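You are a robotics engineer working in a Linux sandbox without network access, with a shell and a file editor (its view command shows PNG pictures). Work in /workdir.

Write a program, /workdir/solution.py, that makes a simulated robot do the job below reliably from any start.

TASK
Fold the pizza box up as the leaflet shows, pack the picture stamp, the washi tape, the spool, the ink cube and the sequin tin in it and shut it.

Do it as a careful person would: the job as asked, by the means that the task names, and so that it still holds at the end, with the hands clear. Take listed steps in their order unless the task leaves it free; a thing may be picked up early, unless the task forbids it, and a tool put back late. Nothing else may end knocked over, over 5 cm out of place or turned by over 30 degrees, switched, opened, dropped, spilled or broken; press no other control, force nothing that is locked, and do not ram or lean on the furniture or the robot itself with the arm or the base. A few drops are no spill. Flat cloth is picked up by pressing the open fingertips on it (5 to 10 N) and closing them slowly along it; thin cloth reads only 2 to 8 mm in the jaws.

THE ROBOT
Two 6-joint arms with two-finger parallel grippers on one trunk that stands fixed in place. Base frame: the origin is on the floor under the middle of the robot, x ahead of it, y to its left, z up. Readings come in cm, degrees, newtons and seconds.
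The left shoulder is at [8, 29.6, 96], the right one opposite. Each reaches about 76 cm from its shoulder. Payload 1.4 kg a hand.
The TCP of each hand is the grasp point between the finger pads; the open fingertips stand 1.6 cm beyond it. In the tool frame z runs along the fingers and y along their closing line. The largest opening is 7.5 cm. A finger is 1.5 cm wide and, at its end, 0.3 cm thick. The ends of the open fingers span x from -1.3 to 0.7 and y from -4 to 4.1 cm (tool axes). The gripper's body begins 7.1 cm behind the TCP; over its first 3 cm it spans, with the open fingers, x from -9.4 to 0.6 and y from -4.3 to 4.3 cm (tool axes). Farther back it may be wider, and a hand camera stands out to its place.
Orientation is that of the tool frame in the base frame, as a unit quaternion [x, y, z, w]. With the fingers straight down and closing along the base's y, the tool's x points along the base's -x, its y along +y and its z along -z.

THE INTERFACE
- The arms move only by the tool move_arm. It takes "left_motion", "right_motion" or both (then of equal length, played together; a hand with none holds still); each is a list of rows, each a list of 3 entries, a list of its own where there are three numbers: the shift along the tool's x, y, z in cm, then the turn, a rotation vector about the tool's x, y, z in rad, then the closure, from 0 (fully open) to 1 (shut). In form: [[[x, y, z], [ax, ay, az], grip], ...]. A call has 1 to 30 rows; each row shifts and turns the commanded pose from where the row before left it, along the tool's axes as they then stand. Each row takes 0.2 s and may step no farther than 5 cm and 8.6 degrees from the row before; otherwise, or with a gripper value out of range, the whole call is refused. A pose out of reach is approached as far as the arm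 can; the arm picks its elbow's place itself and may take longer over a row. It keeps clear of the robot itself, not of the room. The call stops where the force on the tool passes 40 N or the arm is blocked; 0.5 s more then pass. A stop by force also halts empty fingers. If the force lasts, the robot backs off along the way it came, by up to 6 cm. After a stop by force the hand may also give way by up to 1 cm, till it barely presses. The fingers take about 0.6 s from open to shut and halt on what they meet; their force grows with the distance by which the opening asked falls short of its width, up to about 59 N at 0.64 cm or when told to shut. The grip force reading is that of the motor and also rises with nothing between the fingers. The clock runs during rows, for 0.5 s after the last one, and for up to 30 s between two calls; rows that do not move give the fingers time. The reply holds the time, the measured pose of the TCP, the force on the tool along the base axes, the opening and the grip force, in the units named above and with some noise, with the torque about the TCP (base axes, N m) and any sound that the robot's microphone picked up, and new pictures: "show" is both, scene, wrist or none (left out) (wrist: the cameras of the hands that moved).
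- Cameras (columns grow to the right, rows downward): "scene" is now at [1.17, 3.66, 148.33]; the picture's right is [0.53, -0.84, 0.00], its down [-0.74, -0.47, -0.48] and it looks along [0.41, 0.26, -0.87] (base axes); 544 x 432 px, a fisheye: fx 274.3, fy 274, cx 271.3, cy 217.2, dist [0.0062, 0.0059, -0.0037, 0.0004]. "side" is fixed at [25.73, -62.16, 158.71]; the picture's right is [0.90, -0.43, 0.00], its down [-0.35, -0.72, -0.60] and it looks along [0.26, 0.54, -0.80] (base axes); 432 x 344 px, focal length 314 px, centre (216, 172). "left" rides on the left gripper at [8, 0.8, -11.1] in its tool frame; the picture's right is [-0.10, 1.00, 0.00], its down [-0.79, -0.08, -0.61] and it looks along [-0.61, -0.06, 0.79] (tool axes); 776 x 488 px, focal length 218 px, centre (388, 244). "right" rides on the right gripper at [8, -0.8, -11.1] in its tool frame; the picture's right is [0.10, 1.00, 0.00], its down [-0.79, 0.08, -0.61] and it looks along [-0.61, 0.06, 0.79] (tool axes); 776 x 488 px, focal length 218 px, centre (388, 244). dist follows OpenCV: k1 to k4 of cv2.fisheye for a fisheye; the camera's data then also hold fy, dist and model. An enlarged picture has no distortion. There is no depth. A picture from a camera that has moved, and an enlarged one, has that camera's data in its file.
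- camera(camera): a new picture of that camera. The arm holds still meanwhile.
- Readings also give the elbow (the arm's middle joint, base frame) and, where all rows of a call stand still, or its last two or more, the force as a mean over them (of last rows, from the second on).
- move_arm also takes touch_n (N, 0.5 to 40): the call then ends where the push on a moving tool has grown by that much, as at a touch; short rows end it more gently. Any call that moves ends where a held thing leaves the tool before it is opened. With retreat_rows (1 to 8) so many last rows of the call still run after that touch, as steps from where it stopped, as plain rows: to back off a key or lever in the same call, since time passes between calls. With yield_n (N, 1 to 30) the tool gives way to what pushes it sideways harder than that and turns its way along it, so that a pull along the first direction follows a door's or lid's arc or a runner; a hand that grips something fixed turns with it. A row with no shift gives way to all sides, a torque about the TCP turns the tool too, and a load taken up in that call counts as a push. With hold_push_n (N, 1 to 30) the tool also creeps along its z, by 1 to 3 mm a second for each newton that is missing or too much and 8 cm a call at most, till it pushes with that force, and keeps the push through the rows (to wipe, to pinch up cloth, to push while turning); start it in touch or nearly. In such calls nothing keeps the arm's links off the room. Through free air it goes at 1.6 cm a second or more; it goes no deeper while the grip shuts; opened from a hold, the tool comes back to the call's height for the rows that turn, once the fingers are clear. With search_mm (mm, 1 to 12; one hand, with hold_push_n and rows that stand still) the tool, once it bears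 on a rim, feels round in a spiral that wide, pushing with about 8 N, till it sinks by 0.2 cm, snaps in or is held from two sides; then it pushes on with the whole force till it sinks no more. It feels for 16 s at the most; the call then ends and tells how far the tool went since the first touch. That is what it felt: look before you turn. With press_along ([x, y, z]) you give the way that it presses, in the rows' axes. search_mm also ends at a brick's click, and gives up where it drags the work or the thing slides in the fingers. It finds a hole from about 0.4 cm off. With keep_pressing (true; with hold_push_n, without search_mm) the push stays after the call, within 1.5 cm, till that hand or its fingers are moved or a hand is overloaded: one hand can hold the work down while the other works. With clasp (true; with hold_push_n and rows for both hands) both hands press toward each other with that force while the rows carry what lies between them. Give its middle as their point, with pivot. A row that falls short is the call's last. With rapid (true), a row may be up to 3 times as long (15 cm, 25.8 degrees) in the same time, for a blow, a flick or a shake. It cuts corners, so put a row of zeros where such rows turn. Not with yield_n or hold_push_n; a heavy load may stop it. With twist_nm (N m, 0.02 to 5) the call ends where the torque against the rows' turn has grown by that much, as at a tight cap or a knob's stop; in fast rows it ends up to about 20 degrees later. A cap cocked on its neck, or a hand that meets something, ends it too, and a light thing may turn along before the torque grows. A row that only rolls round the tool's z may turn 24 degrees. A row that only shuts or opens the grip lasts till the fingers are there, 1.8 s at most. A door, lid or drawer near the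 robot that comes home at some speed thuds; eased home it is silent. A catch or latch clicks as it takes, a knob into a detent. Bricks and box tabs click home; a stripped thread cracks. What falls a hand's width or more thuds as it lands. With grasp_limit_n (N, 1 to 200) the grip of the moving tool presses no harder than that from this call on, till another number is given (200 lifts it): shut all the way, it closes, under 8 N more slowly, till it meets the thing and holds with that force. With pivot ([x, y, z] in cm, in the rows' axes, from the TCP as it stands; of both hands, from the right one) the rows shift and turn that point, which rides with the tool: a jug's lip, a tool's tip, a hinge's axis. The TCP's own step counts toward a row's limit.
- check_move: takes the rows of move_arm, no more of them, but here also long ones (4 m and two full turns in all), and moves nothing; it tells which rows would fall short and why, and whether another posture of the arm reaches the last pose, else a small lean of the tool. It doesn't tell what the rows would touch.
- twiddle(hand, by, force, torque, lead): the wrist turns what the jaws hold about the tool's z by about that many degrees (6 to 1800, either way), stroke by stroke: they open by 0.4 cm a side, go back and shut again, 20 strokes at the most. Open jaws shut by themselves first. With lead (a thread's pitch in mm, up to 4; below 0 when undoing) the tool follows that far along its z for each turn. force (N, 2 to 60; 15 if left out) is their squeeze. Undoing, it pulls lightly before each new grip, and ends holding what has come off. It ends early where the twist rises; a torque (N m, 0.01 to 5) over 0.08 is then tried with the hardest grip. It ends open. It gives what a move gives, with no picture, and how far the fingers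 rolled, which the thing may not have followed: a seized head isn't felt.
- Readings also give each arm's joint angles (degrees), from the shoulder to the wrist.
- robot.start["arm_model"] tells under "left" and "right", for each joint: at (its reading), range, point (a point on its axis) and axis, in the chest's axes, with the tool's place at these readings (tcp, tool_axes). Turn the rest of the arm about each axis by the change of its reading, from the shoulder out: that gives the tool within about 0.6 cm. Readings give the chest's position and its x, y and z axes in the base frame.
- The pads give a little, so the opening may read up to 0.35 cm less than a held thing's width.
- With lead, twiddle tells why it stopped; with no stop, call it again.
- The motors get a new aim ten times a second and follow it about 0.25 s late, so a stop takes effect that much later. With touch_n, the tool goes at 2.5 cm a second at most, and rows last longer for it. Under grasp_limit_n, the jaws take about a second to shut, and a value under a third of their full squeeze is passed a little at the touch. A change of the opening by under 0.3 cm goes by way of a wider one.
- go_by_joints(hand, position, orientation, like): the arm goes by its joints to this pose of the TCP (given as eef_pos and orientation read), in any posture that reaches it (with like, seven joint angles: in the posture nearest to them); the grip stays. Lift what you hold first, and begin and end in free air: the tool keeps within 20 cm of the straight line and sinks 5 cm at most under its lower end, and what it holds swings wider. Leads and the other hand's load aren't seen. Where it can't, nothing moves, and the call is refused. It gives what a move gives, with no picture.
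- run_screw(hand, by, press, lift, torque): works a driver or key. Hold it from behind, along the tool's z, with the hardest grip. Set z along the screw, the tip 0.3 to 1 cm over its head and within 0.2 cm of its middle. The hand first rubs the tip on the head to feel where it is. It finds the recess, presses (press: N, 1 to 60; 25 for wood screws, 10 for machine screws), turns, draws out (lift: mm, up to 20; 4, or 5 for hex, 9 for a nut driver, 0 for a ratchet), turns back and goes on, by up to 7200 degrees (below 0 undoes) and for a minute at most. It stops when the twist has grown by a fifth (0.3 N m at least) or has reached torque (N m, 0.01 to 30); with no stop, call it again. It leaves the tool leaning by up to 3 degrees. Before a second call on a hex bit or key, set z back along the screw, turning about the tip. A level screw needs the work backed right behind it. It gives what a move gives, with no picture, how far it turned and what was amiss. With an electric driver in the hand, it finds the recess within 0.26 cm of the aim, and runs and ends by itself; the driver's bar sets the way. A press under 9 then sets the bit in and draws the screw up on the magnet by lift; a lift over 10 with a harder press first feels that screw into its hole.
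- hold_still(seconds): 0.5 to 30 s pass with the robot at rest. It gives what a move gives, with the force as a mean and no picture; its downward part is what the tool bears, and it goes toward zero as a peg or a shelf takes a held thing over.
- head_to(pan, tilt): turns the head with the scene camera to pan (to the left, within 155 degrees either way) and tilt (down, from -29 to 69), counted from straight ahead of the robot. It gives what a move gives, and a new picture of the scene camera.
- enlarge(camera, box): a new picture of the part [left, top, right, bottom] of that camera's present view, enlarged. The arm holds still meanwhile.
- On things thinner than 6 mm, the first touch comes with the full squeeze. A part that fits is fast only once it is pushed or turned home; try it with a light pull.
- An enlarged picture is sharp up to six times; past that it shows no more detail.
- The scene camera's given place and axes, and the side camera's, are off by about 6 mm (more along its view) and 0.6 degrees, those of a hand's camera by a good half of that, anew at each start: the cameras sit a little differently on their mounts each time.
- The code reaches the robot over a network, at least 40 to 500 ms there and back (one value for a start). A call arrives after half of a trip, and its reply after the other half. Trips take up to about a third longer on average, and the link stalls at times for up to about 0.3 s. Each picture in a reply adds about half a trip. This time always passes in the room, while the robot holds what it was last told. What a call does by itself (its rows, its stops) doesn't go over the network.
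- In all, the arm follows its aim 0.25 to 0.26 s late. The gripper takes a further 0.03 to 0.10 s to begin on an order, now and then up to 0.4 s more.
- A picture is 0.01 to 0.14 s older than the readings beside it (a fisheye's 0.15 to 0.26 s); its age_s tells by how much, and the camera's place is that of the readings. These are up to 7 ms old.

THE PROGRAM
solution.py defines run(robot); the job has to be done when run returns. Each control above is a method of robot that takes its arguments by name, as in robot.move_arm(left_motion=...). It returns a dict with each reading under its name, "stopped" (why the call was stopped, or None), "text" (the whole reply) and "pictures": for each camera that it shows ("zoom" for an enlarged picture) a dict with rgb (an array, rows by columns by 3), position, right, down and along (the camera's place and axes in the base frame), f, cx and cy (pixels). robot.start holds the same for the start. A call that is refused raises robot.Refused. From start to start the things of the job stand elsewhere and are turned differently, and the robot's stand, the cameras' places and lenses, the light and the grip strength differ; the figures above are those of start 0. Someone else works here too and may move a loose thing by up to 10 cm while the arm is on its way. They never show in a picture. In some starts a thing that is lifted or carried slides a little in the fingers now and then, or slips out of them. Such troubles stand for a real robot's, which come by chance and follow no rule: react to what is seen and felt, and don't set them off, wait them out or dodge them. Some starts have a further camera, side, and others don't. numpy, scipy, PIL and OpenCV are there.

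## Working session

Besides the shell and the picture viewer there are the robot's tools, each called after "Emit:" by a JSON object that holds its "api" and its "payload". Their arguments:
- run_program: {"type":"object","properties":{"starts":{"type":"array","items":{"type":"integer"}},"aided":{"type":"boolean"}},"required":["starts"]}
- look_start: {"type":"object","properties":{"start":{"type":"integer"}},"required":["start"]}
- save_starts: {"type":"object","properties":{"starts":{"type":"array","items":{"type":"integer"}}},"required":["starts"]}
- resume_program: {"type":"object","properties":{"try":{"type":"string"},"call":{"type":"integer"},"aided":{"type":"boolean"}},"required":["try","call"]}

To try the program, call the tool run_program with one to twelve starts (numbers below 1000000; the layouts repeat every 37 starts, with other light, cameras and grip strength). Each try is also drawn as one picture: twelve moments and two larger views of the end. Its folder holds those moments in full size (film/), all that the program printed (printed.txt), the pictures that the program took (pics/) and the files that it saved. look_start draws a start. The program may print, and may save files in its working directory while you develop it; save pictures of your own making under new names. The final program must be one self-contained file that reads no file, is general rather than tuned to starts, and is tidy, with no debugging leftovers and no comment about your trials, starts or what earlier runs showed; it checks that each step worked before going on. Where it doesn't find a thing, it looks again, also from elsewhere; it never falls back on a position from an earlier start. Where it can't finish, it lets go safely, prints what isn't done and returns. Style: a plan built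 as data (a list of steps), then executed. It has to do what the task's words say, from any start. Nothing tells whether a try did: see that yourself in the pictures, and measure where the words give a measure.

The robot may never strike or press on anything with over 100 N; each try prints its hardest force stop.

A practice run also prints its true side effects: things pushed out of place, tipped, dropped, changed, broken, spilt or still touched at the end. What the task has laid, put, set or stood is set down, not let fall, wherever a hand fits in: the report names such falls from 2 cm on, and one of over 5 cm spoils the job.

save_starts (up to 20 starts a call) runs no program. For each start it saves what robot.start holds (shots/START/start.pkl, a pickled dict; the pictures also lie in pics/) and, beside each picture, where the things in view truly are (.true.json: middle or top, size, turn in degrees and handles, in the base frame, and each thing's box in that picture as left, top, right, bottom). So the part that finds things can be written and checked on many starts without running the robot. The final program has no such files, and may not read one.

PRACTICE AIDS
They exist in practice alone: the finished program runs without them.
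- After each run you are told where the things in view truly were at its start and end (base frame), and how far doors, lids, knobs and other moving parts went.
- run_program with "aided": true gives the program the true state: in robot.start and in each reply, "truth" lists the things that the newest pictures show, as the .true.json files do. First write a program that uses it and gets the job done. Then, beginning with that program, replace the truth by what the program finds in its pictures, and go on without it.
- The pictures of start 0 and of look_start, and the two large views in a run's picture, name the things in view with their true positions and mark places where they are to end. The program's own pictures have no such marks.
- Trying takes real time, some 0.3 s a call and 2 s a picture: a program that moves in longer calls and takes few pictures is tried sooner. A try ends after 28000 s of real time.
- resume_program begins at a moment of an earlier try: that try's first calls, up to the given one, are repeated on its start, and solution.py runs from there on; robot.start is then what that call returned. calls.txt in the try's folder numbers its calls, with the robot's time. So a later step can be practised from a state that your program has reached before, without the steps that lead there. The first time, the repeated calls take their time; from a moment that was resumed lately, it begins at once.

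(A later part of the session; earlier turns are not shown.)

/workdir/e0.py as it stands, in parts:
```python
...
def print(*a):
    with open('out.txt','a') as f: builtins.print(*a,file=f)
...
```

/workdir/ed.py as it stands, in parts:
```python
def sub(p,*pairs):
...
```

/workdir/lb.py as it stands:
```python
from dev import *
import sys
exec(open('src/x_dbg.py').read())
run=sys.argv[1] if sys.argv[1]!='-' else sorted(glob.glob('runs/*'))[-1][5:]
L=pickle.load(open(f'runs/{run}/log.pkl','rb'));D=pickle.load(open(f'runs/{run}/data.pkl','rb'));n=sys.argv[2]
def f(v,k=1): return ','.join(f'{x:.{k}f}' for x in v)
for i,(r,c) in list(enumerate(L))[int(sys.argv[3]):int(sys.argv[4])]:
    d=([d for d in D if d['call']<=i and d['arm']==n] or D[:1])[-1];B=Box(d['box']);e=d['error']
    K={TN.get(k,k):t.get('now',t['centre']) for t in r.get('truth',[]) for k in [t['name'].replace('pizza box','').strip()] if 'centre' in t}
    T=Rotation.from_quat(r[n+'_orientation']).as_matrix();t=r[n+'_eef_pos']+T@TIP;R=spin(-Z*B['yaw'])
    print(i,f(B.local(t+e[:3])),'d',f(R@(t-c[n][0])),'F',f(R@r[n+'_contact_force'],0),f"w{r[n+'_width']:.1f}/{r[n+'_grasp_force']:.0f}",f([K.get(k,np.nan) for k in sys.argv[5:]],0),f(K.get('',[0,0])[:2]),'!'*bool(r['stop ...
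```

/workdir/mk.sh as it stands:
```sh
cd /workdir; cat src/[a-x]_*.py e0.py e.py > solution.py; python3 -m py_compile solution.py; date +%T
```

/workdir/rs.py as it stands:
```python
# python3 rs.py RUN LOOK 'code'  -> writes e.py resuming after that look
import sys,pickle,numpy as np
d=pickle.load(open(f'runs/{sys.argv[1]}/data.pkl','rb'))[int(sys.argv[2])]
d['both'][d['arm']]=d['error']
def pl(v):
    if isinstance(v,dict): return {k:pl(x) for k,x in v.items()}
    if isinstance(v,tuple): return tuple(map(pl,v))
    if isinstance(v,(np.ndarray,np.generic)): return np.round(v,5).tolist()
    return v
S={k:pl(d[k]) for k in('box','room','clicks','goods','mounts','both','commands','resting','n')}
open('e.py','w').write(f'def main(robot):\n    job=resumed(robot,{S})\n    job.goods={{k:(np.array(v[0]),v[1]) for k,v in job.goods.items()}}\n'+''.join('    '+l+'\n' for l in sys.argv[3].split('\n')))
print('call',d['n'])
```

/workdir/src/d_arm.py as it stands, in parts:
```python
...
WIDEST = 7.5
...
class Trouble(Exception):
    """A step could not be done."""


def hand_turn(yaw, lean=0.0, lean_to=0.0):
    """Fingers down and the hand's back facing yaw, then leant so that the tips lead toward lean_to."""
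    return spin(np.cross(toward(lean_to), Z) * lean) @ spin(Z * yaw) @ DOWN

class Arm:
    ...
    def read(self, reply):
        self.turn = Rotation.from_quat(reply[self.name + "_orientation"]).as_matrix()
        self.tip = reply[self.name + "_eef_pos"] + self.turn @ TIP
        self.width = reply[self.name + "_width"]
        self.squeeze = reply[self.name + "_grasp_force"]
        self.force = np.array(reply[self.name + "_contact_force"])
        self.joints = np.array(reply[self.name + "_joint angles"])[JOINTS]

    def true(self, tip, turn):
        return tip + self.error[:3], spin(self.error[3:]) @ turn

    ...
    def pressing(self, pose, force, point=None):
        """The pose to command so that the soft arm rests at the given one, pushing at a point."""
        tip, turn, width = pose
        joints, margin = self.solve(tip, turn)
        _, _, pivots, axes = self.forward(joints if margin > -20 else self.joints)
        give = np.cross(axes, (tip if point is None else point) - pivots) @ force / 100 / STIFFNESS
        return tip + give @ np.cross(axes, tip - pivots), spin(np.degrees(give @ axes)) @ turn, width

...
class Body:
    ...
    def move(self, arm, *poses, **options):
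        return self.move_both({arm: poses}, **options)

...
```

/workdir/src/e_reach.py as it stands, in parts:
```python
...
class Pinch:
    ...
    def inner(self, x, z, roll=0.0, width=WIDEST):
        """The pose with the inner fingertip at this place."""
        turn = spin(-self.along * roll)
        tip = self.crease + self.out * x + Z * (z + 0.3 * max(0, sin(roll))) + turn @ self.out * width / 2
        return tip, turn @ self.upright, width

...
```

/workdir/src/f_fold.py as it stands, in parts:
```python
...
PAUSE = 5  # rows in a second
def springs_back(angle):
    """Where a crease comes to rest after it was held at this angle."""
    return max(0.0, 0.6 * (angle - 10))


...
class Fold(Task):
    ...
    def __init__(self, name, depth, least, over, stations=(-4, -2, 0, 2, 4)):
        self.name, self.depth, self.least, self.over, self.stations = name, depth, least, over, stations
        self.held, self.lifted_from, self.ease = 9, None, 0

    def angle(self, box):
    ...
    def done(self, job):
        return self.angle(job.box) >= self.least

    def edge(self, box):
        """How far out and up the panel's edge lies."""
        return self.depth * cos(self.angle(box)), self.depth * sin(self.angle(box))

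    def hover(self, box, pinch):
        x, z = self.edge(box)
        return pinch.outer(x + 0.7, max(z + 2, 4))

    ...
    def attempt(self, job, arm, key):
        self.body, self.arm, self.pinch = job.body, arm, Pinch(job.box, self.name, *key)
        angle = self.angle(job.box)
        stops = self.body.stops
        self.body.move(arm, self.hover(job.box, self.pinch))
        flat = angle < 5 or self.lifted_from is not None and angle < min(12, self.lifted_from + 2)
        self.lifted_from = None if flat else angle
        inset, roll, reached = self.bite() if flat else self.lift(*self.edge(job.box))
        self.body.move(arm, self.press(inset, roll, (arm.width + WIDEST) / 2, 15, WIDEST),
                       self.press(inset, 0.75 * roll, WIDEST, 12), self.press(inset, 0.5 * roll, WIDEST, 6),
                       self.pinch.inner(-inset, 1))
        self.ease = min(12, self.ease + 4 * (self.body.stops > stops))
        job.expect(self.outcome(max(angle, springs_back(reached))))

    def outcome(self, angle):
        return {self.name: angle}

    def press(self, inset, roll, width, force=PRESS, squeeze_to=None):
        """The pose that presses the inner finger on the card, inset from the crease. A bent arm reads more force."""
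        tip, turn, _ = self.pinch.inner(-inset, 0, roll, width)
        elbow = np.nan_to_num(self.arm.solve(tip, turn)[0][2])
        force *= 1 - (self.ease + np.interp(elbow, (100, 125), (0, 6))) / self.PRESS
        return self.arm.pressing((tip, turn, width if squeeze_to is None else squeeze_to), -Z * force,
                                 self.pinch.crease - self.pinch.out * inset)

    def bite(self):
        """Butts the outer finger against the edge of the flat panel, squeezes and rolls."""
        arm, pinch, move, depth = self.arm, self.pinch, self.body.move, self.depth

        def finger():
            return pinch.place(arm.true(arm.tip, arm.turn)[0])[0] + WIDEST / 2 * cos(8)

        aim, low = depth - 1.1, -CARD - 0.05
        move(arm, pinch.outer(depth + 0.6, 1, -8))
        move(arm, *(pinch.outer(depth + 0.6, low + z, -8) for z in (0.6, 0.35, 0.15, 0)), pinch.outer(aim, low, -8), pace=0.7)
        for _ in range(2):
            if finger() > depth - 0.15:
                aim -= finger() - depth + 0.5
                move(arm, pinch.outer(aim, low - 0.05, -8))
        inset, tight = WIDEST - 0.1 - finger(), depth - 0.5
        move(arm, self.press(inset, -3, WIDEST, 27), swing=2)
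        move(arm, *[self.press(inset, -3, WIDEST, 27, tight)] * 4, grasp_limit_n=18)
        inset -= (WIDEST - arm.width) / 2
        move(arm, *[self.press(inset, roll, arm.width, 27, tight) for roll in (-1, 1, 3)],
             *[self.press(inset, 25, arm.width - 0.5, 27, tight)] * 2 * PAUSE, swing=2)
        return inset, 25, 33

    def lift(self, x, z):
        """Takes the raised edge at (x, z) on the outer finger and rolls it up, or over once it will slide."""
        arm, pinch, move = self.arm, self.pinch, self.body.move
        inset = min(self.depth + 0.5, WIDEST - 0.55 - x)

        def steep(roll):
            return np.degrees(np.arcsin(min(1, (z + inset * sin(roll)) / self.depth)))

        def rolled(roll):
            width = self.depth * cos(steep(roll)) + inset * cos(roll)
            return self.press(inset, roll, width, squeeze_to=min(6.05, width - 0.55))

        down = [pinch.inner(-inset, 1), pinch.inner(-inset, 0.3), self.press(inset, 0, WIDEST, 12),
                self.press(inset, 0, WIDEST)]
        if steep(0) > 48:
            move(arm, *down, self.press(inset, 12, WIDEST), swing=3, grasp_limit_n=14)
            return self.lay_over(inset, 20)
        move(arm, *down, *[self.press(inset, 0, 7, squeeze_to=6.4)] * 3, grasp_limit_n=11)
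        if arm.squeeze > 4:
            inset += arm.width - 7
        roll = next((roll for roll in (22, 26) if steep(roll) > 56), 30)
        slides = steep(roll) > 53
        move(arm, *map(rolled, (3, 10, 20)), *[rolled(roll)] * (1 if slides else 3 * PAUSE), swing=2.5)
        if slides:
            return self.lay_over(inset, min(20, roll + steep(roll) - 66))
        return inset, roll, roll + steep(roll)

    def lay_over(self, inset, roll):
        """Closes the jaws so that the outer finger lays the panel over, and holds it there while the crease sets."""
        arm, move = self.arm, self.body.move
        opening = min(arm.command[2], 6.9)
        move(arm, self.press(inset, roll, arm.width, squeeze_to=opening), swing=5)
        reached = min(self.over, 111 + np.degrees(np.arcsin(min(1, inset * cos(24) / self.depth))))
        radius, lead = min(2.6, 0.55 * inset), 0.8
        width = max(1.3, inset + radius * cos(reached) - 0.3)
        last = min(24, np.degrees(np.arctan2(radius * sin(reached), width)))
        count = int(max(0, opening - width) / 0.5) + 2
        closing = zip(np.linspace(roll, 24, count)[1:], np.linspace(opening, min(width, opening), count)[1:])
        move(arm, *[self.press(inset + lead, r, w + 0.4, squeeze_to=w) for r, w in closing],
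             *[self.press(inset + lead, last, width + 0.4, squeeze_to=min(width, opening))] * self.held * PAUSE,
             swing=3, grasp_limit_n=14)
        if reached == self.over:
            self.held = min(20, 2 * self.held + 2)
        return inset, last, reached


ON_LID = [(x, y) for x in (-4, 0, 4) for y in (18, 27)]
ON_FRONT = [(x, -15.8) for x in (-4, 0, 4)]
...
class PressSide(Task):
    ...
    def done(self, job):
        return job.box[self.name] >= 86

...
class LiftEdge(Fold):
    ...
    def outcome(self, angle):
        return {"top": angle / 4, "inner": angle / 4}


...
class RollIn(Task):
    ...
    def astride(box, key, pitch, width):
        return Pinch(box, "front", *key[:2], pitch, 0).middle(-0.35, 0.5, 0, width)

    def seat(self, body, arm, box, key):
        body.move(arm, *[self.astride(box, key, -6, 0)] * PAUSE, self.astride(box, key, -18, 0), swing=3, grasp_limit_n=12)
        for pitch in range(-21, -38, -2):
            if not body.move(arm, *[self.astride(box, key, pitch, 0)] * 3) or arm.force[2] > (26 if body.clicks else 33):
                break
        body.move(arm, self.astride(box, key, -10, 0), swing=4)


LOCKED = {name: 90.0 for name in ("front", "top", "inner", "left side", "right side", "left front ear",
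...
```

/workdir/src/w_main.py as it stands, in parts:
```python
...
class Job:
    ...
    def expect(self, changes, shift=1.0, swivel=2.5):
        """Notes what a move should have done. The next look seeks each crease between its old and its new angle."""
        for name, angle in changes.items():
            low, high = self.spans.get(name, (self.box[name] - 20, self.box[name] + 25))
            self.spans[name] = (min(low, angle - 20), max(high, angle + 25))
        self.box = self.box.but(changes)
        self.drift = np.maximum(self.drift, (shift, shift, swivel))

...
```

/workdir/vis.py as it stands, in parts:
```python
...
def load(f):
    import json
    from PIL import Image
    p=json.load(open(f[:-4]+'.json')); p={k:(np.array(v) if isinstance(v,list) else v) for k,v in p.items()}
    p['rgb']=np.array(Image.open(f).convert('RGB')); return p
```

View /workdir/runs/081_start8/film.png

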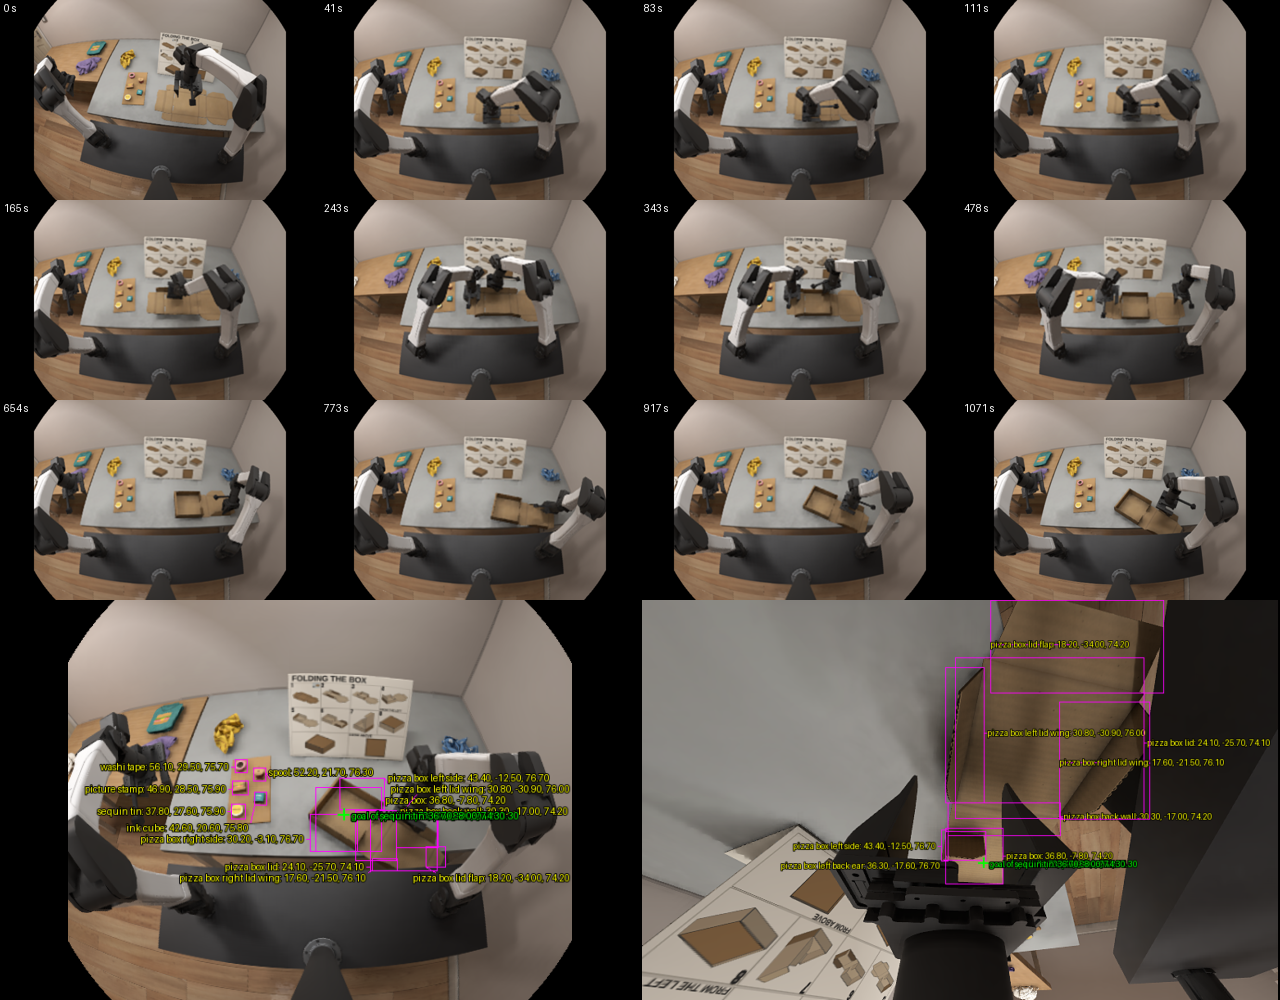

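```bash
cd /workdir && python3 lb.py 081_start8 right 16 27 front top inner; echo; python3 lb.py 081_start8 right 42 56 'right wing'; echo; python3 lb.py 081_start8 right 78 103 'left wing'; python3 - <<'E'
import pickle
L=pickle.load(open('runs/077_start8/log.pkl','rb'))
for r,c in L[::4]:
    print([(t['name'][10:],t['now']) for t in r.get('truth',[]) if 'now' in t and ('top' in t['name'] or 'inner' in t['name'] or 'front w' in t['name'])])
E
```

```text
16 5.4,-8.1,0.7 d -0.1,-0.1,0.1 F 3,1,1 w1.4/8 91,46,126 37.8,-17.7 
17 5.4,-8.1,0.7 d -0.1,0.1,0.1 F 1,0,0 w1.1/8 91,54,123 37.7,-17.8 !
18 5.5,-8.3,0.6 d -0.0,-0.1,0.0 F 0,2,3 w1.1/7 90,53,123 37.8,-17.7 
19 5.4,-8.4,1.2 d -0.1,-0.1,0.2 F 6,3,6 w0.9/9 90,60,120 38.0,-17.4 
20 5.3,-8.4,1.8 d -0.2,-0.1,0.8 F 5,2,17 w0.9/8 90,60,119 38.1,-17.4 
21 5.3,-8.4,2.1 d -0.2,-0.1,1.1 F 4,2,23 w0.9/8 90,61,118 38.2,-17.4 
22 5.4,-8.2,2.4 d -0.1,0.1,1.4 F 2,0,25 w0.9/9 90,79,102 38.2,-17.5 
23 5.4,-8.2,2.6 d -0.1,0.1,1.5 F 0,-1,27 w0.9/8 90,81,100 38.3,-17.5 
24 5.8,-8.4,0.9 d 0.3,-0.1,0.0 F -5,-3,-0 w0.9/9 90,81,100 37.8,-17.6 
25 5.6,-8.2,8.0 d 0.1,0.0,-0.3 F 0,-0,-1 w2.9/0 90,79,100 37.7,-17.6 
26 5.6,-8.7,11.2 d 0.1,-0.0,-0.1 F 2,2,-0 w7.5/0 90,79,100 37.7,-17.6 

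42 8.5,23.4,0.1 d -0.9,-0.3,0.6 F 1,2,20 w6.7/12 28 37.9,-17.6 
43 7.6,23.3,1.5 d 2.8,-1.2,2.3 F 3,-0,18 w4.6/3 78 38.0,-17.5 
44 7.9,23.4,1.0 d 1.5,-1.0,1.2 F -2,1,15 w4.6/2 70 38.0,-17.5 
45 6.4,23.3,0.7 d 3.6,-1.2,2.1 F 1,1,10 w1.4/2 118 38.0,-17.5 
46 6.4,23.3,0.7 d 3.6,-1.2,2.1 F 2,0,12 w1.4/2 118 38.0,-17.5 
47 8.6,23.3,1.2 d 0.1,-0.1,-0.1 F -4,1,-2 w7.5/0 70 38.1,-17.4 
48 5.0,23.3,6.5 d -0.2,-0.1,-0.0 F -1,1,1 w7.5/0 70 38.1,-17.4 
49 6.1,23.2,6.1 d -0.1,-0.2,-0.1 F 0,-1,1 w7.5/0 70 38.1,-17.4 
50 7.0,23.2,1.0 d 0.2,-0.9,0.9 F 3,-0,16 w7.5/0 70 38.1,-17.4 
51 6.8,23.2,1.4 d 1.0,-1.1,1.3 F -3,3,15 w6.9/0 72 38.0,-17.5 
52 5.2,23.2,0.7 d 3.4,-1.2,1.8 F 2,1,13 w2.0/0 152 38.0,-17.5 
53 5.2,23.2,0.7 d 3.4,-1.2,1.8 F 2,1,12 w2.0/0 153 38.0,-17.5 
54 6.8,23.4,1.2 d 0.1,0.0,-0.1 F -2,0,-0 w7.5/0 90 38.0,-17.4 
55 4.6,23.6,6.7 d 0.1,0.2,0.1 F 2,-1,1 w7.5/0 90 38.0,-17.4 

78 -6.8,23.4,5.8 d 0.2,-0.0,-0.0 F -5,2,-1 w7.5/0 57 36.7,-16.9 
79 -6.6,23.6,0.8 d -1.0,-0.3,0.9 F -2,2,21 w7.4/0 60 36.7,-16.9 
80 -6.2,23.6,1.2 d -1.4,-0.0,1.0 F -1,2,17 w6.8/0 74 36.7,-16.9 
81 -3.8,23.9,0.5 d -2.7,0.4,1.2 F -3,0,9 w1.9/2 113 36.0,-16.6 
82 -3.8,23.9,0.5 d -2.7,0.4,1.2 F -2,1,8 w1.9/2 113 36.0,-16.6 
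83 -6.7,23.4,1.4 d 0.2,-0.0,0.1 F 7,-2,2 w7.5/0 64 35.9,-16.6 
84 -4.2,23.3,6.4 d 0.3,-0.1,-0.2 F -3,1,-1 w7.5/0 64 35.9,-16.6 
85 -6.3,23.3,6.0 d 0.3,-0.1,-0.1 F -6,1,-1 w7.5/0 64 35.9,-16.6 
86 -6.4,23.6,0.9 d -0.9,-0.3,0.7 F -2,2,18 w7.4/0 64 35.9,-16.6 
87 -6.1,23.6,1.2 d -1.4,-0.1,0.9 F -3,2,14 w6.9/0 76 35.9,-16.6 
88 -3.5,23.9,0.5 d -2.5,0.3,1.1 F -4,-0,7 w2.0/1 111 35.1,-16.2 
89 -3.5,23.9,0.5 d -2.5,0.3,1.1 F -3,1,6 w2.0/2 111 35.1,-16.2 
90 -3.5,23.9,0.5 d -2.5,0.3,1.1 F -2,-0,6 w2.0/1 111 35.1,-16.2 
91 -3.5,23.9,0.5 d -2.5,0.3,1.1 F -3,0,7 w2.0/2 111 35.1,-16.2 
92 -6.5,23.3,1.3 d 0.1,-0.1,-0.0 F 2,-1,1 w7.5/0 65 35.1,-16.1 
93 -4.5,23.3,6.7 d 0.1,-0.1,0.1 F -2,1,-1 w7.5/0 65 35.1,-16.1 
94 -6.2,23.3,6.2 d 0.2,-0.1,0.0 F -4,2,-0 w7.5/0 65 35.1,-16.1 
95 -6.4,23.7,0.9 d -0.8,-0.2,0.6 F -1,1,17 w7.5/0 65 35.1,-16.1 
96 -6.1,23.8,1.3 d -1.4,-0.0,0.8 F -1,1,11 w6.9/0 76 35.1,-16.1 
97 -3.3,23.8,0.5 d -2.3,0.1,1.0 F -0,-0,8 w2.0/2 110 34.2,-15.6 
98 -3.3,23.8,0.5 d -2.3,0.1,1.0 F -0,-0,8 w2.0/2 110 34.2,-15.6 
99 -3.3,23.8,0.5 d -2.3,0.1,1.0 F -1,-0,8 w2.0/1 110 34.2,-15.6 
100 -3.3,23.8,0.5 d -2.3,0.1,1.0 F -1,0,8 w2.0/1 110 34.2,-15.6 
101 -6.6,23.1,1.4 d 0.1,-0.3,0.1 F 4,-0,0 w7.5/0 66 34.2,-15.5 
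102 -4.3,23.4,6.4 d 0.2,-0.0,-0.1 F -3,0,0 w7.5/0 66 34.2,-15.5 
[('wall top', 87.4), ('inner wall', 93.1), ('front wall', 89.5)]
[('wall top', 88.3), ('inner wall', 92.3), ('front wall', 90.5)]
[]
[('wall top', 87.0)]
[]
[]
```

```bash
cd /workdir; grep -n '!!' runs/080_start*/out.txt | grep -i force | cut -c1-110 | head -20; cat ed.py; cat sim.py | head -70
```

```text
runs/080_start14/out.txt:11:  !! 40 stopped in row 8 (right hand): the force on the tool passed  []
runs/080_start14/out.txt:14:  !! 59 stopped in row 7 (right hand): the force on the tool passed  []
runs/080_start14/out.txt:15:  !! 65 stopped in row 8 (right hand): the force on the tool passed  []
runs/080_start14/out.txt:38:  !! 200 stopped in row 27 (left hand): the force on the tool passed  []
runs/080_start14/out.txt:39:  !! 201 stopped in row 3 (left hand): the force on the tool passed i []
runs/080_start14/out.txt:40:  !! 202 stopped in row 4 (left hand): the force on the tool passed i []
runs/080_start14/out.txt:47:  !! 224 stopped in row 21 (left hand): the force on the tool passed  []
runs/080_start14/out.txt:48:  !! 225 stopped in row 3 (left hand): the force on the tool passed i []
runs/080_start14/out.txt:49:  !! 226 stopped in row 3 (left hand): the force on the tool passed i []
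runs/080_start14/out.txt:50:  !! 227 stopped in row 3 (left hand): the force on the tool passed i []
runs/080_start14/out.txt:51:  !! 228 stopped in row 3 (left hand): the force on the tool passed i []
runs/080_start14/out.txt:57:  !! 248 stopped in row 21 (left hand): the force on the tool passed  []
runs/080_start14/out.txt:58:  !! 249 stopped in row 3 (left hand): the force on the tool passed i []
runs/080_start14/out.txt:59:  !! 250 stopped in row 4 (left hand): the force on the tool passed i []
runs/080_start14/out.txt:60:  !! 251 stopped in row 3 (left hand): the force on the tool passed i []
runs/080_start14/out.txt:61:  !! 252 stopped in row 4 (left hand): the force on the tool passed i []
runs/080_start14/out.txt:67:  !! 272 stopped in row 21 (left hand): the force on the tool passed  []
runs/080_start14/out.txt:68:  !! 273 stopped in row 3 (left hand): the force on the tool passed i []
runs/080_start14/out.txt:69:  !! 274 stopped in row 3 (left hand): the force on the tool passed i []
runs/080_start14/out.txt:70:  !! 275 stopped in row 3 (left hand): the force on the tool passed i []
def sub(p,*pairs):
    import glob
    p=p if '.' in p else glob.glob(f'/workdir/src/*_{p}.py')[0]
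    s=open(p).read()
    for a,b in zip(pairs[::2],pairs[1::2]):
        if isinstance(a,tuple):
            i=s.index(a[0]);j=s.index(a[1],i) if a[1] else len(s);s=s[:i]+b+s[j:]
        else:
            assert a in s,(p,a)
            s=s.replace(a,b)
    open(p,'w').write(s)
from dev import *
import dev,sys
from multiprocessing import Pool
cv2.setNumThreads(1)
G=vars(dev)
exec(open('src/x_dbg.py').read(),G);exec(open('e0.py').read(),G)
exec('def tboard'+open('e0_old.py').read().split('def tboard')[1].split('def calib')[0])
NEAR=[33,33,28,18,28,38,23,33,23,33,33,18,28,28,23,28,33,33,28,28,18,23,28,33,23,33,28,23,18,28,23,23,23,23,18,18,28]
SV=pickle.load(open('runs/033_start14/survey.pkl','rb'))
class Fake:
    class Refused(Exception): pass
    def __init__(s,n):
        s.start=pickle.load(open(f'shots/{n}/start.pkl','rb'));s.start['truth']=list(truth(n).values())
        s.arms={a:Arm(a,s.start) for a in('left','right')};s.r=dict(s.start,stopped=None,text='');s.clock=0;s.bad=0;s.held=0
    def move_arm(s,**k):
        json.dumps(k);r=s.r=dict(s.r)
        for n,a in s.arms.items():
            rows=k.get(n+'_motion')
            if not rows: continue
            p=np.array(r[n+'_eef_pos']);R=Rotation.from_quat(r[n+'_orientation']).as_matrix();worst=99
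            for sh,tu,g in rows:
                assert np.linalg.norm(sh)<=5.0 and np.degrees(np.linalg.norm(tu))<=8.6,(sh,tu)
                p=p+R@sh;R=R@spin(np.degrees(tu));j,m=a.solve(p+R@TIP,R)
                if m<worst: worst=m;w=(p.round(0),j.round(0))
            if worst<-14 and V: print('   margin',n,worst.round(0),*w)
            s.bad+=worst<-14
            r[n+'_eef_pos']=p;r[n+'_orientation']=Rotation.from_matrix(R).as_quat();r[n+'_width']=max(7.5*(1-g),s.held)
            if m>-50: r[n+'_joint angles']=np.insert(j,2,0)
        s.clock+=.2*len(rows or [0]*len(k.get('left_motion',[])))+.8
        return r
    def hold_still(s,seconds): return s.r
    def camera(s,camera): return dict(s.r,pictures={camera:s.start['pictures'][camera]})
    def head_to(s,**k): json.dumps(k);return dict(s.r,pictures={'scene':SV['scene']})
    def enlarge(s,**k): json.dumps(k);return dict(s.r,pictures={'zoom':SV['zoom']})
SMOKE=sys.argv[1:]==['smoke']
def look(job,arm): job.robot.r.clock+=.5
_look=Job.look;Job.look=look
_seat=RollIn.seat
def seat(s,body,*a): body.clicks=2;_seat(s,body,*a)
RollIn.seat=seat
_at=Pack.attempt
def at(s,job,arm,key):
    if V: print(s.name,arm.name,key)
    job.robot.r.held=s.width(key[0]);_at(s,job,arm,key);job.robot.r.held=0
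Pack.attempt=at
V=len(sys.argv)==2;G['print']=print
Body.note=G['_note']
def one(n):
    out=[];t=time.time();T=truth(n)
    if not V: G['print']=lambda *a:out.append(' '.join(map(str,a)))
    def survey(job):
        job.box=truebox(n);job.room=Room(NEAR[n]+.5,NEAR[n]+35.5,tboard(T))
        for a in job.body.arms: a.mount=np.zeros(3)
    def spot(s,*a):
        b=s.job.room.board;q,dy={'picture stamp':((-3.4,0),6),'washi tape':((-3.7,9.2),0),'spool':((3.8,4.5),0),'ink cube':((3.9,-5),-9),'sequin tin':((-3.4,-9.3),0)}[s.name]
        return s.job.goods.setdefault(s.name,(spin(Z*b[2])@vec(*q,0)+vec(*b[:2],BOARD_TOP),b[2]+dy))
    Job.survey=survey;Pack.spot=spot
    f=Fake(n);G['_run'](G['Counted'](f))
    print(n,f'cpu {time.time()-t:.0f} clock {f.clock:.0f} bad {f.bad}',''.join('|' if o[:4]=='done' else o[6]+('p' if 'press' in o else 'c') if o[:5]=='shift' else '' if o[:4]=='room' else ' '+o[11:50] for o in out),flush=True)
if SMOKE:
    G['find_mount']=lambda *a:np.zeros(3)
    job=Job(G['Counted'](Fake(14)));job.survey()
    for g in GOODS: Pack(g).prepare(job)
    job.body.right.read(job.robot.start);_look(job,job.body.right);_look(job,job.body.right)
elif __name__=='__main__': Pool(2).map(one,list(map(int,sys.argv[1:])) or range(37),1)
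```

```bash
cd /workdir && python3 lb.py 080_start14 right 34 66 'left side' | cut -c1-90; python3 - <<'E'
import pickle
L=pickle.load(open('runs/080_start14/log.pkl','rb'))
print(L[58][0]['right_joint angles'],L[58][0]['stopped'])
L=pickle.load(open('runs/081_start8/log.pkl','rb'))
print(L[81][0]['right_joint angles'],L[52][0]['right_joint angles'])
E
```

```text
34 -10.3,0.2,4.5 d -0.0,0.2,-0.1 F 1,1,2 w7.5/0 0 44.6,-10.0 
35 -10.4,0.2,2.1 d -0.2,0.2,-0.0 F 8,6,1 w7.5/0 0 44.6,-10.0 
36 -9.1,0.1,0.7 d -0.6,0.1,-0.1 F -6,-5,0 w7.5/0 -0 44.2,-9.9 
37 -9.0,0.9,-0.6 d -0.1,-1.9,2.1 F 2,0,29 w7.4/0 0 44.2,-9.9 
38 -9.2,0.7,-0.5 d -0.3,-2.2,2.2 F -1,0,28 w6.6/16 0 44.2,-9.9 
39 -9.7,-0.3,1.5 d -4.6,-4.2,4.4 F 3,5,13 w6.7/0 8 44.3,-9.8 !
40 -8.6,1.0,0.4 d 1.0,1.0,-1.2 F 5,4,2 w7.5/0 8 43.6,-9.9 
41 -9.1,1.0,3.3 d 1.0,1.0,-1.2 F 3,3,1 w7.5/0 8 43.4,-9.8 
42 -9.9,0.0,4.3 d 0.1,0.0,-0.3 F 5,4,-0 w7.5/0 8 43.4,-9.8 
43 -10.0,-0.1,4.4 d 0.2,-0.1,-0.2 F -5,-4,-2 w7.5/0 8 43.4,-9.8 
44 -9.3,0.5,-0.2 d -0.2,-2.0,1.9 F -0,2,28 w7.0/7 8 43.5,-9.8 
45 -8.4,0.6,1.0 d -2.5,-2.7,3.1 F 8,8,34 w5.8/0 8 43.6,-9.9 
46 -10.1,-0.1,1.7 d -0.1,-0.1,0.1 F 1,-1,1 w7.5/0 8 43.6,-9.8 
47 -10.0,-0.1,4.4 d -0.2,-0.1,-0.1 F -4,-2,-2 w7.5/0 8 43.6,-9.8 
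48 -10.3,-0.2,4.5 d -0.1,-0.2,-0.0 F 4,3,-0 w7.5/0 8 43.6,-9.8 
49 -10.3,-0.2,2.1 d -0.1,-0.2,0.0 F 5,3,1 w7.5/0 8 43.6,-9.8 
50 -8.8,-0.4,0.7 d -0.3,-0.4,-0.0 F -5,-2,-1 w7.5/0 8 43.0,-9.6 
51 -8.6,0.4,-0.5 d -0.0,-2.4,2.1 F -0,1,28 w7.5/0 8 43.0,-9.6 
52 -8.8,0.2,-0.5 d -0.2,-2.7,2.2 F -1,2,27 w6.7/15 8 43.0,-9.6 
53 -8.9,0.2,1.0 d -4.1,-3.8,3.7 F 0,2,24 w4.7/4 39 42.9,-9.6 
54 -9.3,-0.2,1.6 d -0.0,-0.2,0.0 F 6,5,1 w7.5/0 18 42.2,-9.4 
55 -10.2,-0.2,4.6 d -0.2,-0.2,0.0 F 4,1,0 w7.5/0 18 42.2,-9.4 
56 -10.1,-0.0,4.4 d -0.1,-0.0,-0.2 F 0,1,1 w7.5/0 18 42.2,-9.4 
57 -9.2,0.7,-0.2 d -0.3,-1.8,1.8 F 0,5,27 w6.8/10 18 42.2,-9.4 
58 -9.3,0.2,1.6 d -3.6,-3.2,3.8 F 4,5,13 w6.2/0 21 42.1,-9.2 !
59 -9.2,0.8,0.6 d 0.8,0.8,-1.0 F 4,3,1 w7.5/0 21 41.9,-9.2 
60 -8.8,0.7,4.0 d 0.8,0.7,-1.1 F -4,-3,-2 w7.5/0 21 41.9,-9.2 
61 -9.5,0.1,5.1 d 0.0,0.1,0.0 F -3,-3,0 w7.5/0 21 41.9,-9.2 
62 -9.9,-0.0,4.7 d 0.0,-0.0,0.1 F 4,3,1 w7.5/0 21 41.9,-9.2 
63 -9.1,0.8,-0.2 d -0.2,-1.7,1.8 F -1,1,28 w7.1/12 21 42.0,-9.2 
64 -8.9,0.2,2.0 d -3.6,-3.2,4.1 F 4,5,9 w6.0/0 28 41.5,-8.9 !
65 -8.8,0.7,0.5 d 0.8,0.7,-1.1 F 5,4,1 w7.5/0 28 41.3,-8.8 
[23.3, 37.7, 0.0, 112.3, -4.4, 87.8, -43.9] stopped in row 7 (right hand): the force on the tool passed its limit at 44 N (the readings are from after the stop); the commanded pose is now the measured one
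[-30.4, 26.3, 0.0, 135.3, -1.6, 80.4, 67.4] [-23.8, 48.3, 0.0, 93.8, 61.9, 98.5, 67.4]
```

```bash
cd /workdir && python3 - <<'E'
from ed import sub
sub('fold',
"        self.held, self.lifted_from, self.ease = 9, None, 0\n","        self.held, self.lifted_from, self.ease, self.extra = 9, None, 0, 0\n",
("        stops = self.body.stops\n        self.body.move(arm, self.hover","    def outcome"),
'''        self.body.move(arm, self.hover(job.box, self.pinch))
        flat = angle < 5 or self.lifted_from is not None and angle < min(12, self.lifted_from + 2)
        self.lifted_from, self.extra = None if flat else angle, 0
        try:
            inset, roll, reached = self.bite() if flat else self.lift(*self.edge(job.box))
            self.move(self.press(inset, roll, (arm.width + WIDEST) / 2, 15, WIDEST),
                      self.press(inset, 0.75 * roll, WIDEST, 12), self.press(inset, 0.5 * roll, WIDEST, 6),
                      self.pinch.inner(-inset, 1))
            job.expect(self.outcome(max(angle, springs_back(reached))))
        except Stopped:
            self.ease = min(9, self.ease + 3)
            self.body.move(arm, (*arm.true(arm.tip + Z, arm.turn), WIDEST))
            job.expect(self.outcome(angle + 5))

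''',
("    def press(self, inset","    def bite"),
'''    def move(self, *poses, **options):
        if not self.body.move(self.arm, *poses, **options):
            raise Stopped

    def press(self, inset, roll, width, force=PRESS, squeeze_to=None):
        """The pose that presses the inner finger on the card, inset from the crease."""
        tip, turn, _ = self.pinch.inner(-inset, 0, roll, width)
        force *= 1 + (self.extra - self.ease) / self.PRESS
        return self.arm.pressing((tip, turn, width if squeeze_to is None else squeeze_to), -Z * force,
                                 self.pinch.crease - self.pinch.out * inset)

    def trim(self, force, rolling=False):
        """Corrects the push by what is felt. A stretched arm presses harder as the hand rolls, so it needs less."""
        force -= self.ease + rolling * np.interp(self.arm.joints[2], (100, 125), (0, 5))
        self.extra = np.clip(self.extra + 0.8 * (force - self.arm.force[2]), -9, 16)

''',
"        arm, pinch, move, depth = self.arm, self.pinch, self.body.move, self.depth","        arm, pinch, move, depth = self.arm, self.pinch, self.move, self.depth",
"        inset -= (WIDEST - arm.width) / 2\n","        inset -= (WIDEST - arm.width) / 2\n        self.trim(27, True)\n",
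"        arm, pinch, move = self.arm, self.pinch, self.body.move","        arm, pinch, move = self.arm, self.pinch, self.move",
"            return self.lay_over(inset, 20)","            self.trim(self.PRESS)\n            return self.lay_over(inset, 20)",
"        if arm.squeeze > 4:","        self.trim(self.PRESS, True)\n        if arm.squeeze > 4:",
"        arm, move = self.arm, self.body.move","        arm, move = self.arm, self.move",
("        closing = zip(","        if reached == self.over"),
'''        closing = np.linspace((roll, opening), (24, min(width, opening)), count)[1:]
        for part in np.array_split(closing, min(3, count - 1)):
            self.trim(self.PRESS)
            move(*[self.press(inset + lead, r, w + 0.4, squeeze_to=w) for r, w in part], swing=3, grasp_limit_n=14)
        self.trim(self.PRESS)
        move(*[self.press(inset + lead, last, width + 0.4, squeeze_to=min(width, opening))] * self.held * PAUSE, swing=3)
''')
s=open('src/f_fold.py').read()
i=s.index('    def bite');j=s.index('ON_LID = ')
s=s[:i]+s[i:j].replace('move(arm, ','move(')+s[j:]
open('src/f_fold.py','w').write(s)
sub('fold',("        for pitch in range(-21, -38, -2):","\n\nLOCKED"),
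'''        for pitch in range(-21, -38, -2):
            opening = 2.2 * bool(body.clicks)
            if not body.move(arm, *[self.astride(box, key, pitch, opening)] * 3) or arm.force[2] > 33 - 2 * opening:
                break
        body.move(arm, self.astride(box, key, -10, opening), swing=4)
''')
sub('arm','''    """A step could not be done."""
''','''    """A step could not be done."""


class Stopped(Exception):
    """A move was stopped, and the attempt has to be broken off."""
''')
E
python3 sim.py 8 14 && python3 rs.py 081_start8 1 'steps(job,4)' && sh mk.sh
```

```text
14 cpu 28 clock 960 bad 3 ||lc||||||||
8 cpu 28 clock 965 bad 1 ||lc||||||||
call 247
21:38:04
```

Emit:
{"api": "resume_program", "payload": {"try": "081_start8", "call": 247, "aided": true}}

```text
start 8: the program ran to its end; ended at 983 s after 205 calls; force stops 4, the hardest at 46 N; side effects: none; picture: runs/082_start8/film.png
truly, at the start (base frame, cm): pizza box middle [39.3, -10.4, 74.1], turned 179.0 degrees; picture stamp middle [46.9, 28.5, 75.9], turned -79.0 degrees; pizza box inside top [39.3, -10.6, 74.3], turned 179.0 degrees; washi tape middle [56.1, 29.5, 75.7], turned -85.0 degrees; spool middle [52.2, 21.7, 76.3], turned -85.0 degrees; ink cube middle [42.6, 20.6, 75.8], turned -94.0 degrees; sequin tin middle [37.8, 27.6, 75.9], turned -85.0 degrees; pizza box right side middle [28.6, -10.2, 74.1], turned to -0.0 degrees (shut 90.0, open 0.0); pizza box right front ear middle [28.9, 1.1, 74.1], turned to -0.0 degrees (shut 90.0, open 0.0); pizza box front wall middle [39.6, 0.8, 74.1], turned to -0.0 degrees (shut 90.0, open 0.0); pizza box wall top middle [39.6, 3.7, 74.1], turned to -0.0 degrees (shut 90.0, open 0.0); pizza box right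 back ear middle [28.4, -21.4, 74.1], turned to 0.0 degrees (shut 90.0, open 0.0); pizza box inner wall middle [39.7, 6.6, 74.1], turned to -0.0 degrees (shut 90.0, open 0.0); pizza box back wall middle [39.1, -21.6, 74.1], turned to -0.0 degrees (shut 90.0, open 0.0); pizza box left side middle [50.0, -10.6, 74.1], turned to -0.0 degrees (shut 90.0, open 0.0); pizza box left front ear middle [50.3, 0.6, 74.1], turned to -0.0 degrees (shut 90.0, open 0.0)
truly, at the end (base frame, cm): pizza box middle [39.3, -18.4, 74.1], turned -173.0 degrees; picture stamp middle [46.9, 28.5, 75.9], turned -79.0 degrees; pizza box inside top [39.3, -18.6, 74.3], turned -173.0 degrees; washi tape middle [56.1, 29.5, 75.7], turned -85.0 degrees; spool middle [52.2, 21.7, 76.3], turned -85.0 degrees; ink cube middle [42.6, 20.6, 75.8], turned -94.0 degrees; sequin tin middle [37.8, 27.6, 75.9], turned -85.0 degrees; pizza box lid flap middle [42.8, -48.3, 76.3], turned to 88.0 degrees (shut 90.0, open 0.0); pizza box lid middle [41.8, -40.2, 74.1], turned to -0.0 degrees (shut 90.0, open 0.0); pizza box left lid wing middle [49.3, -39.6, 76.1], turned to 97.5 degrees (shut 90.0, open 0.0); pizza box right lid wing middle [34.4, -41.4, 76.1], turned to 95.4 degrees (shut 90.0, open 0.0); pizza box back wall middle [40.6, -29.5, 74.1], turned to 0.0 degrees (shut 90.0, open 0.0); pizza box left back ear middle [45.4, -26.0, 76.7], turned to 90.5 degrees (shut 90.0, open 0.0); pizza box right back ear middle [35.0, -27.2, 76.7], turned to 91.2 degrees (shut 90.0, open 0.0); blue napkin middle [64.4, -55.7, 76.4], its own corners [[69.9, -50.1, 77.9], [63.5, -51.1, 75.3], [59.2, -66.0, 77.3], [72.2, -58.5, 75.4]], 25% lying open; pizza box right side middle [31.2, -19.4, 76.7], turned to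 90.9 degrees (shut 90.0, open 0.0)
truly, parts that move: pizza box right side turns from 90 (shut) to 0 (open) degrees: -0 at the start, -0 to 91.5 on the way, 90.9 at the end; pizza box right front ear turns from 90 (shut) to 0 (open) degrees: -0 at the start, -0 to 90.1 on the way, 89.6 at the end; pizza box front wall turns from 90 (shut) to 0 (open) degrees: -0 at the start, -0 to 90.6 on the way, 89.5 at the end; pizza box wall top turns from 90 (shut) to 0 (open) degrees: -0 at the start, -0 to 83.3 on the way, 83.1 at the end; pizza box right back ear turns from 90 (shut) to 0 (open) degrees: 0 at the start, 0 to 91.6 on the way, 91.2 at the end; pizza box inner wall turns from 90 (shut) to 0 (open) degrees: -0 at the start, -0 to 132.2 on the way, 96 at the end; pizza box back wall turns from 90 (shut) to 0 (open) degrees: -0 at the start, -0.1 to -0 on the way, 0 at the end; pizza box left side turns from 90 (shut) to 0 (open) degrees: -0 at the start, -0 to 92.1 on the way, 90.8 at the end
```

```bash
cd /workdir && cat runs/082_start8/out.txt
```

```text
 L0 c250/2 t570 r m1.0 x 37 y -17 yaw 178 front 50 top 33 inner 69 Rside 87 Rfear 90 Rbear 91 Lside 88 Lfear 89 Lbear 92
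  !! 6 stopped in row 8 (right hand): the held thing left the tool; []
  !! 10 stopped in row 3 (right hand): the held thing left the tool; []
  !! 12 stopped in row 3 (right hand): the held thing left the tool; []
 L1 c271/22 t606 r m1.0 top 46 inner 64 inner 64!=74 top 46!=35
  !! 26 stopped in row 7 (right hand): the force on the tool passed  []
 L2 c278/28 t624 r m1.0 top 41 inner 62!=74 top 41!=27
  !! 32 stopped in row 8 (right hand): the force on the tool passed  []
 L3 c286/35 t644 r m1.0 y -20 top 34 inner 52 inner 52!=74 top 34!=10
  !! 39 stopped in row 10 (right hand): the held thing left the tool []
  !! 42 stopped in row 2 (right hand): the held thing left the tool; []
  !! 44 stopped in row 3 (right hand): the held thing left the tool; []
  !! 46 stopped in row 3 (right hand): the held thing left the tool; []
  )) 52 click, click
  !! 53 stopped in row 2 (right hand): the force on the tool passed  []
 L4 c308/56 t685 r m1.0 yaw 181 front 89 top 92 inner 88 Rside 91 Rfear 95 Lside 92 Lfear 85 top 92!=83 inner 88!=96
done roll the inner wall into its slots
 L5 c310/57 t695 r m1.0 x 38
  !! 64 stopped in row 1 (right hand): the force on the tool passed  []
 L7 c330/75 t728 r m1.0 Rwing 10
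 L9 c345/88 t761 r m1.0 x 40 y -19 yaw 189 Rwing 23
 L10 c351/93 t773 r m0.8 Rwing 38
 L11 c363/104 t798 r m1.0 Rwing 82
 L12 c374/114 t820 r m1.0 Rwing 96
 L15 c394/131 t861 r m1.0 Lwing 11
 L16 c400/136 t873 r m0.8 Lwing 28
 L17 c412/147 t898 r m1.0 Lwing 75
 L18 c423/157 t921 r m1.0 Lwing 100
 L20 c434/166 t946 r m1.0 flap 17
 L21 c440/171 t958 r m0.9 y -18 flap 34
 L22 c452/182 t983 r m1.0 flap 89
done stand the wings and the flap up
ution.py", line 2009, in run
    try: main(Counted(robot))
         ~~~~^^^^^^^^^^^^^^^^
  File "solution.py", line 2016, in main
    steps(job,4)
    ~~~~~^^^^^^^
  File "solution.py", line 2006, in steps
    job.work(plan[i][1],[t for _,l in plan[i+1:i+2] for t in l]);print('done',plan[i][0])
    ~~~~~~~~^^^^^^^^^^^^^^^^^^^^^^^^^^^^^^^^^^^^^^^^^^^^^^^^^^^^
  File "solution.py", line 1874, in work
    task, arm, way, rest = self.ready(tasks, later)
                           ~~~~~~~~~~^^^^^^^^^^^^^^
  File "solution.py", line 1853, in ready
    wanted, needed = [task.ways(origin) for task in tasks], tasks[0].next_ways(origin)
                      ~~~~~~~~~^^^^^^^^
  File "solution.py", line 1459, in ways
    arms = [arm.name for arm in self.job.body.arms if self.pick_turn(arm, key)]
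                                ^^^^^^^^^^^^^
AttributeError: 'NoneType' object has no attribute 'body'
```

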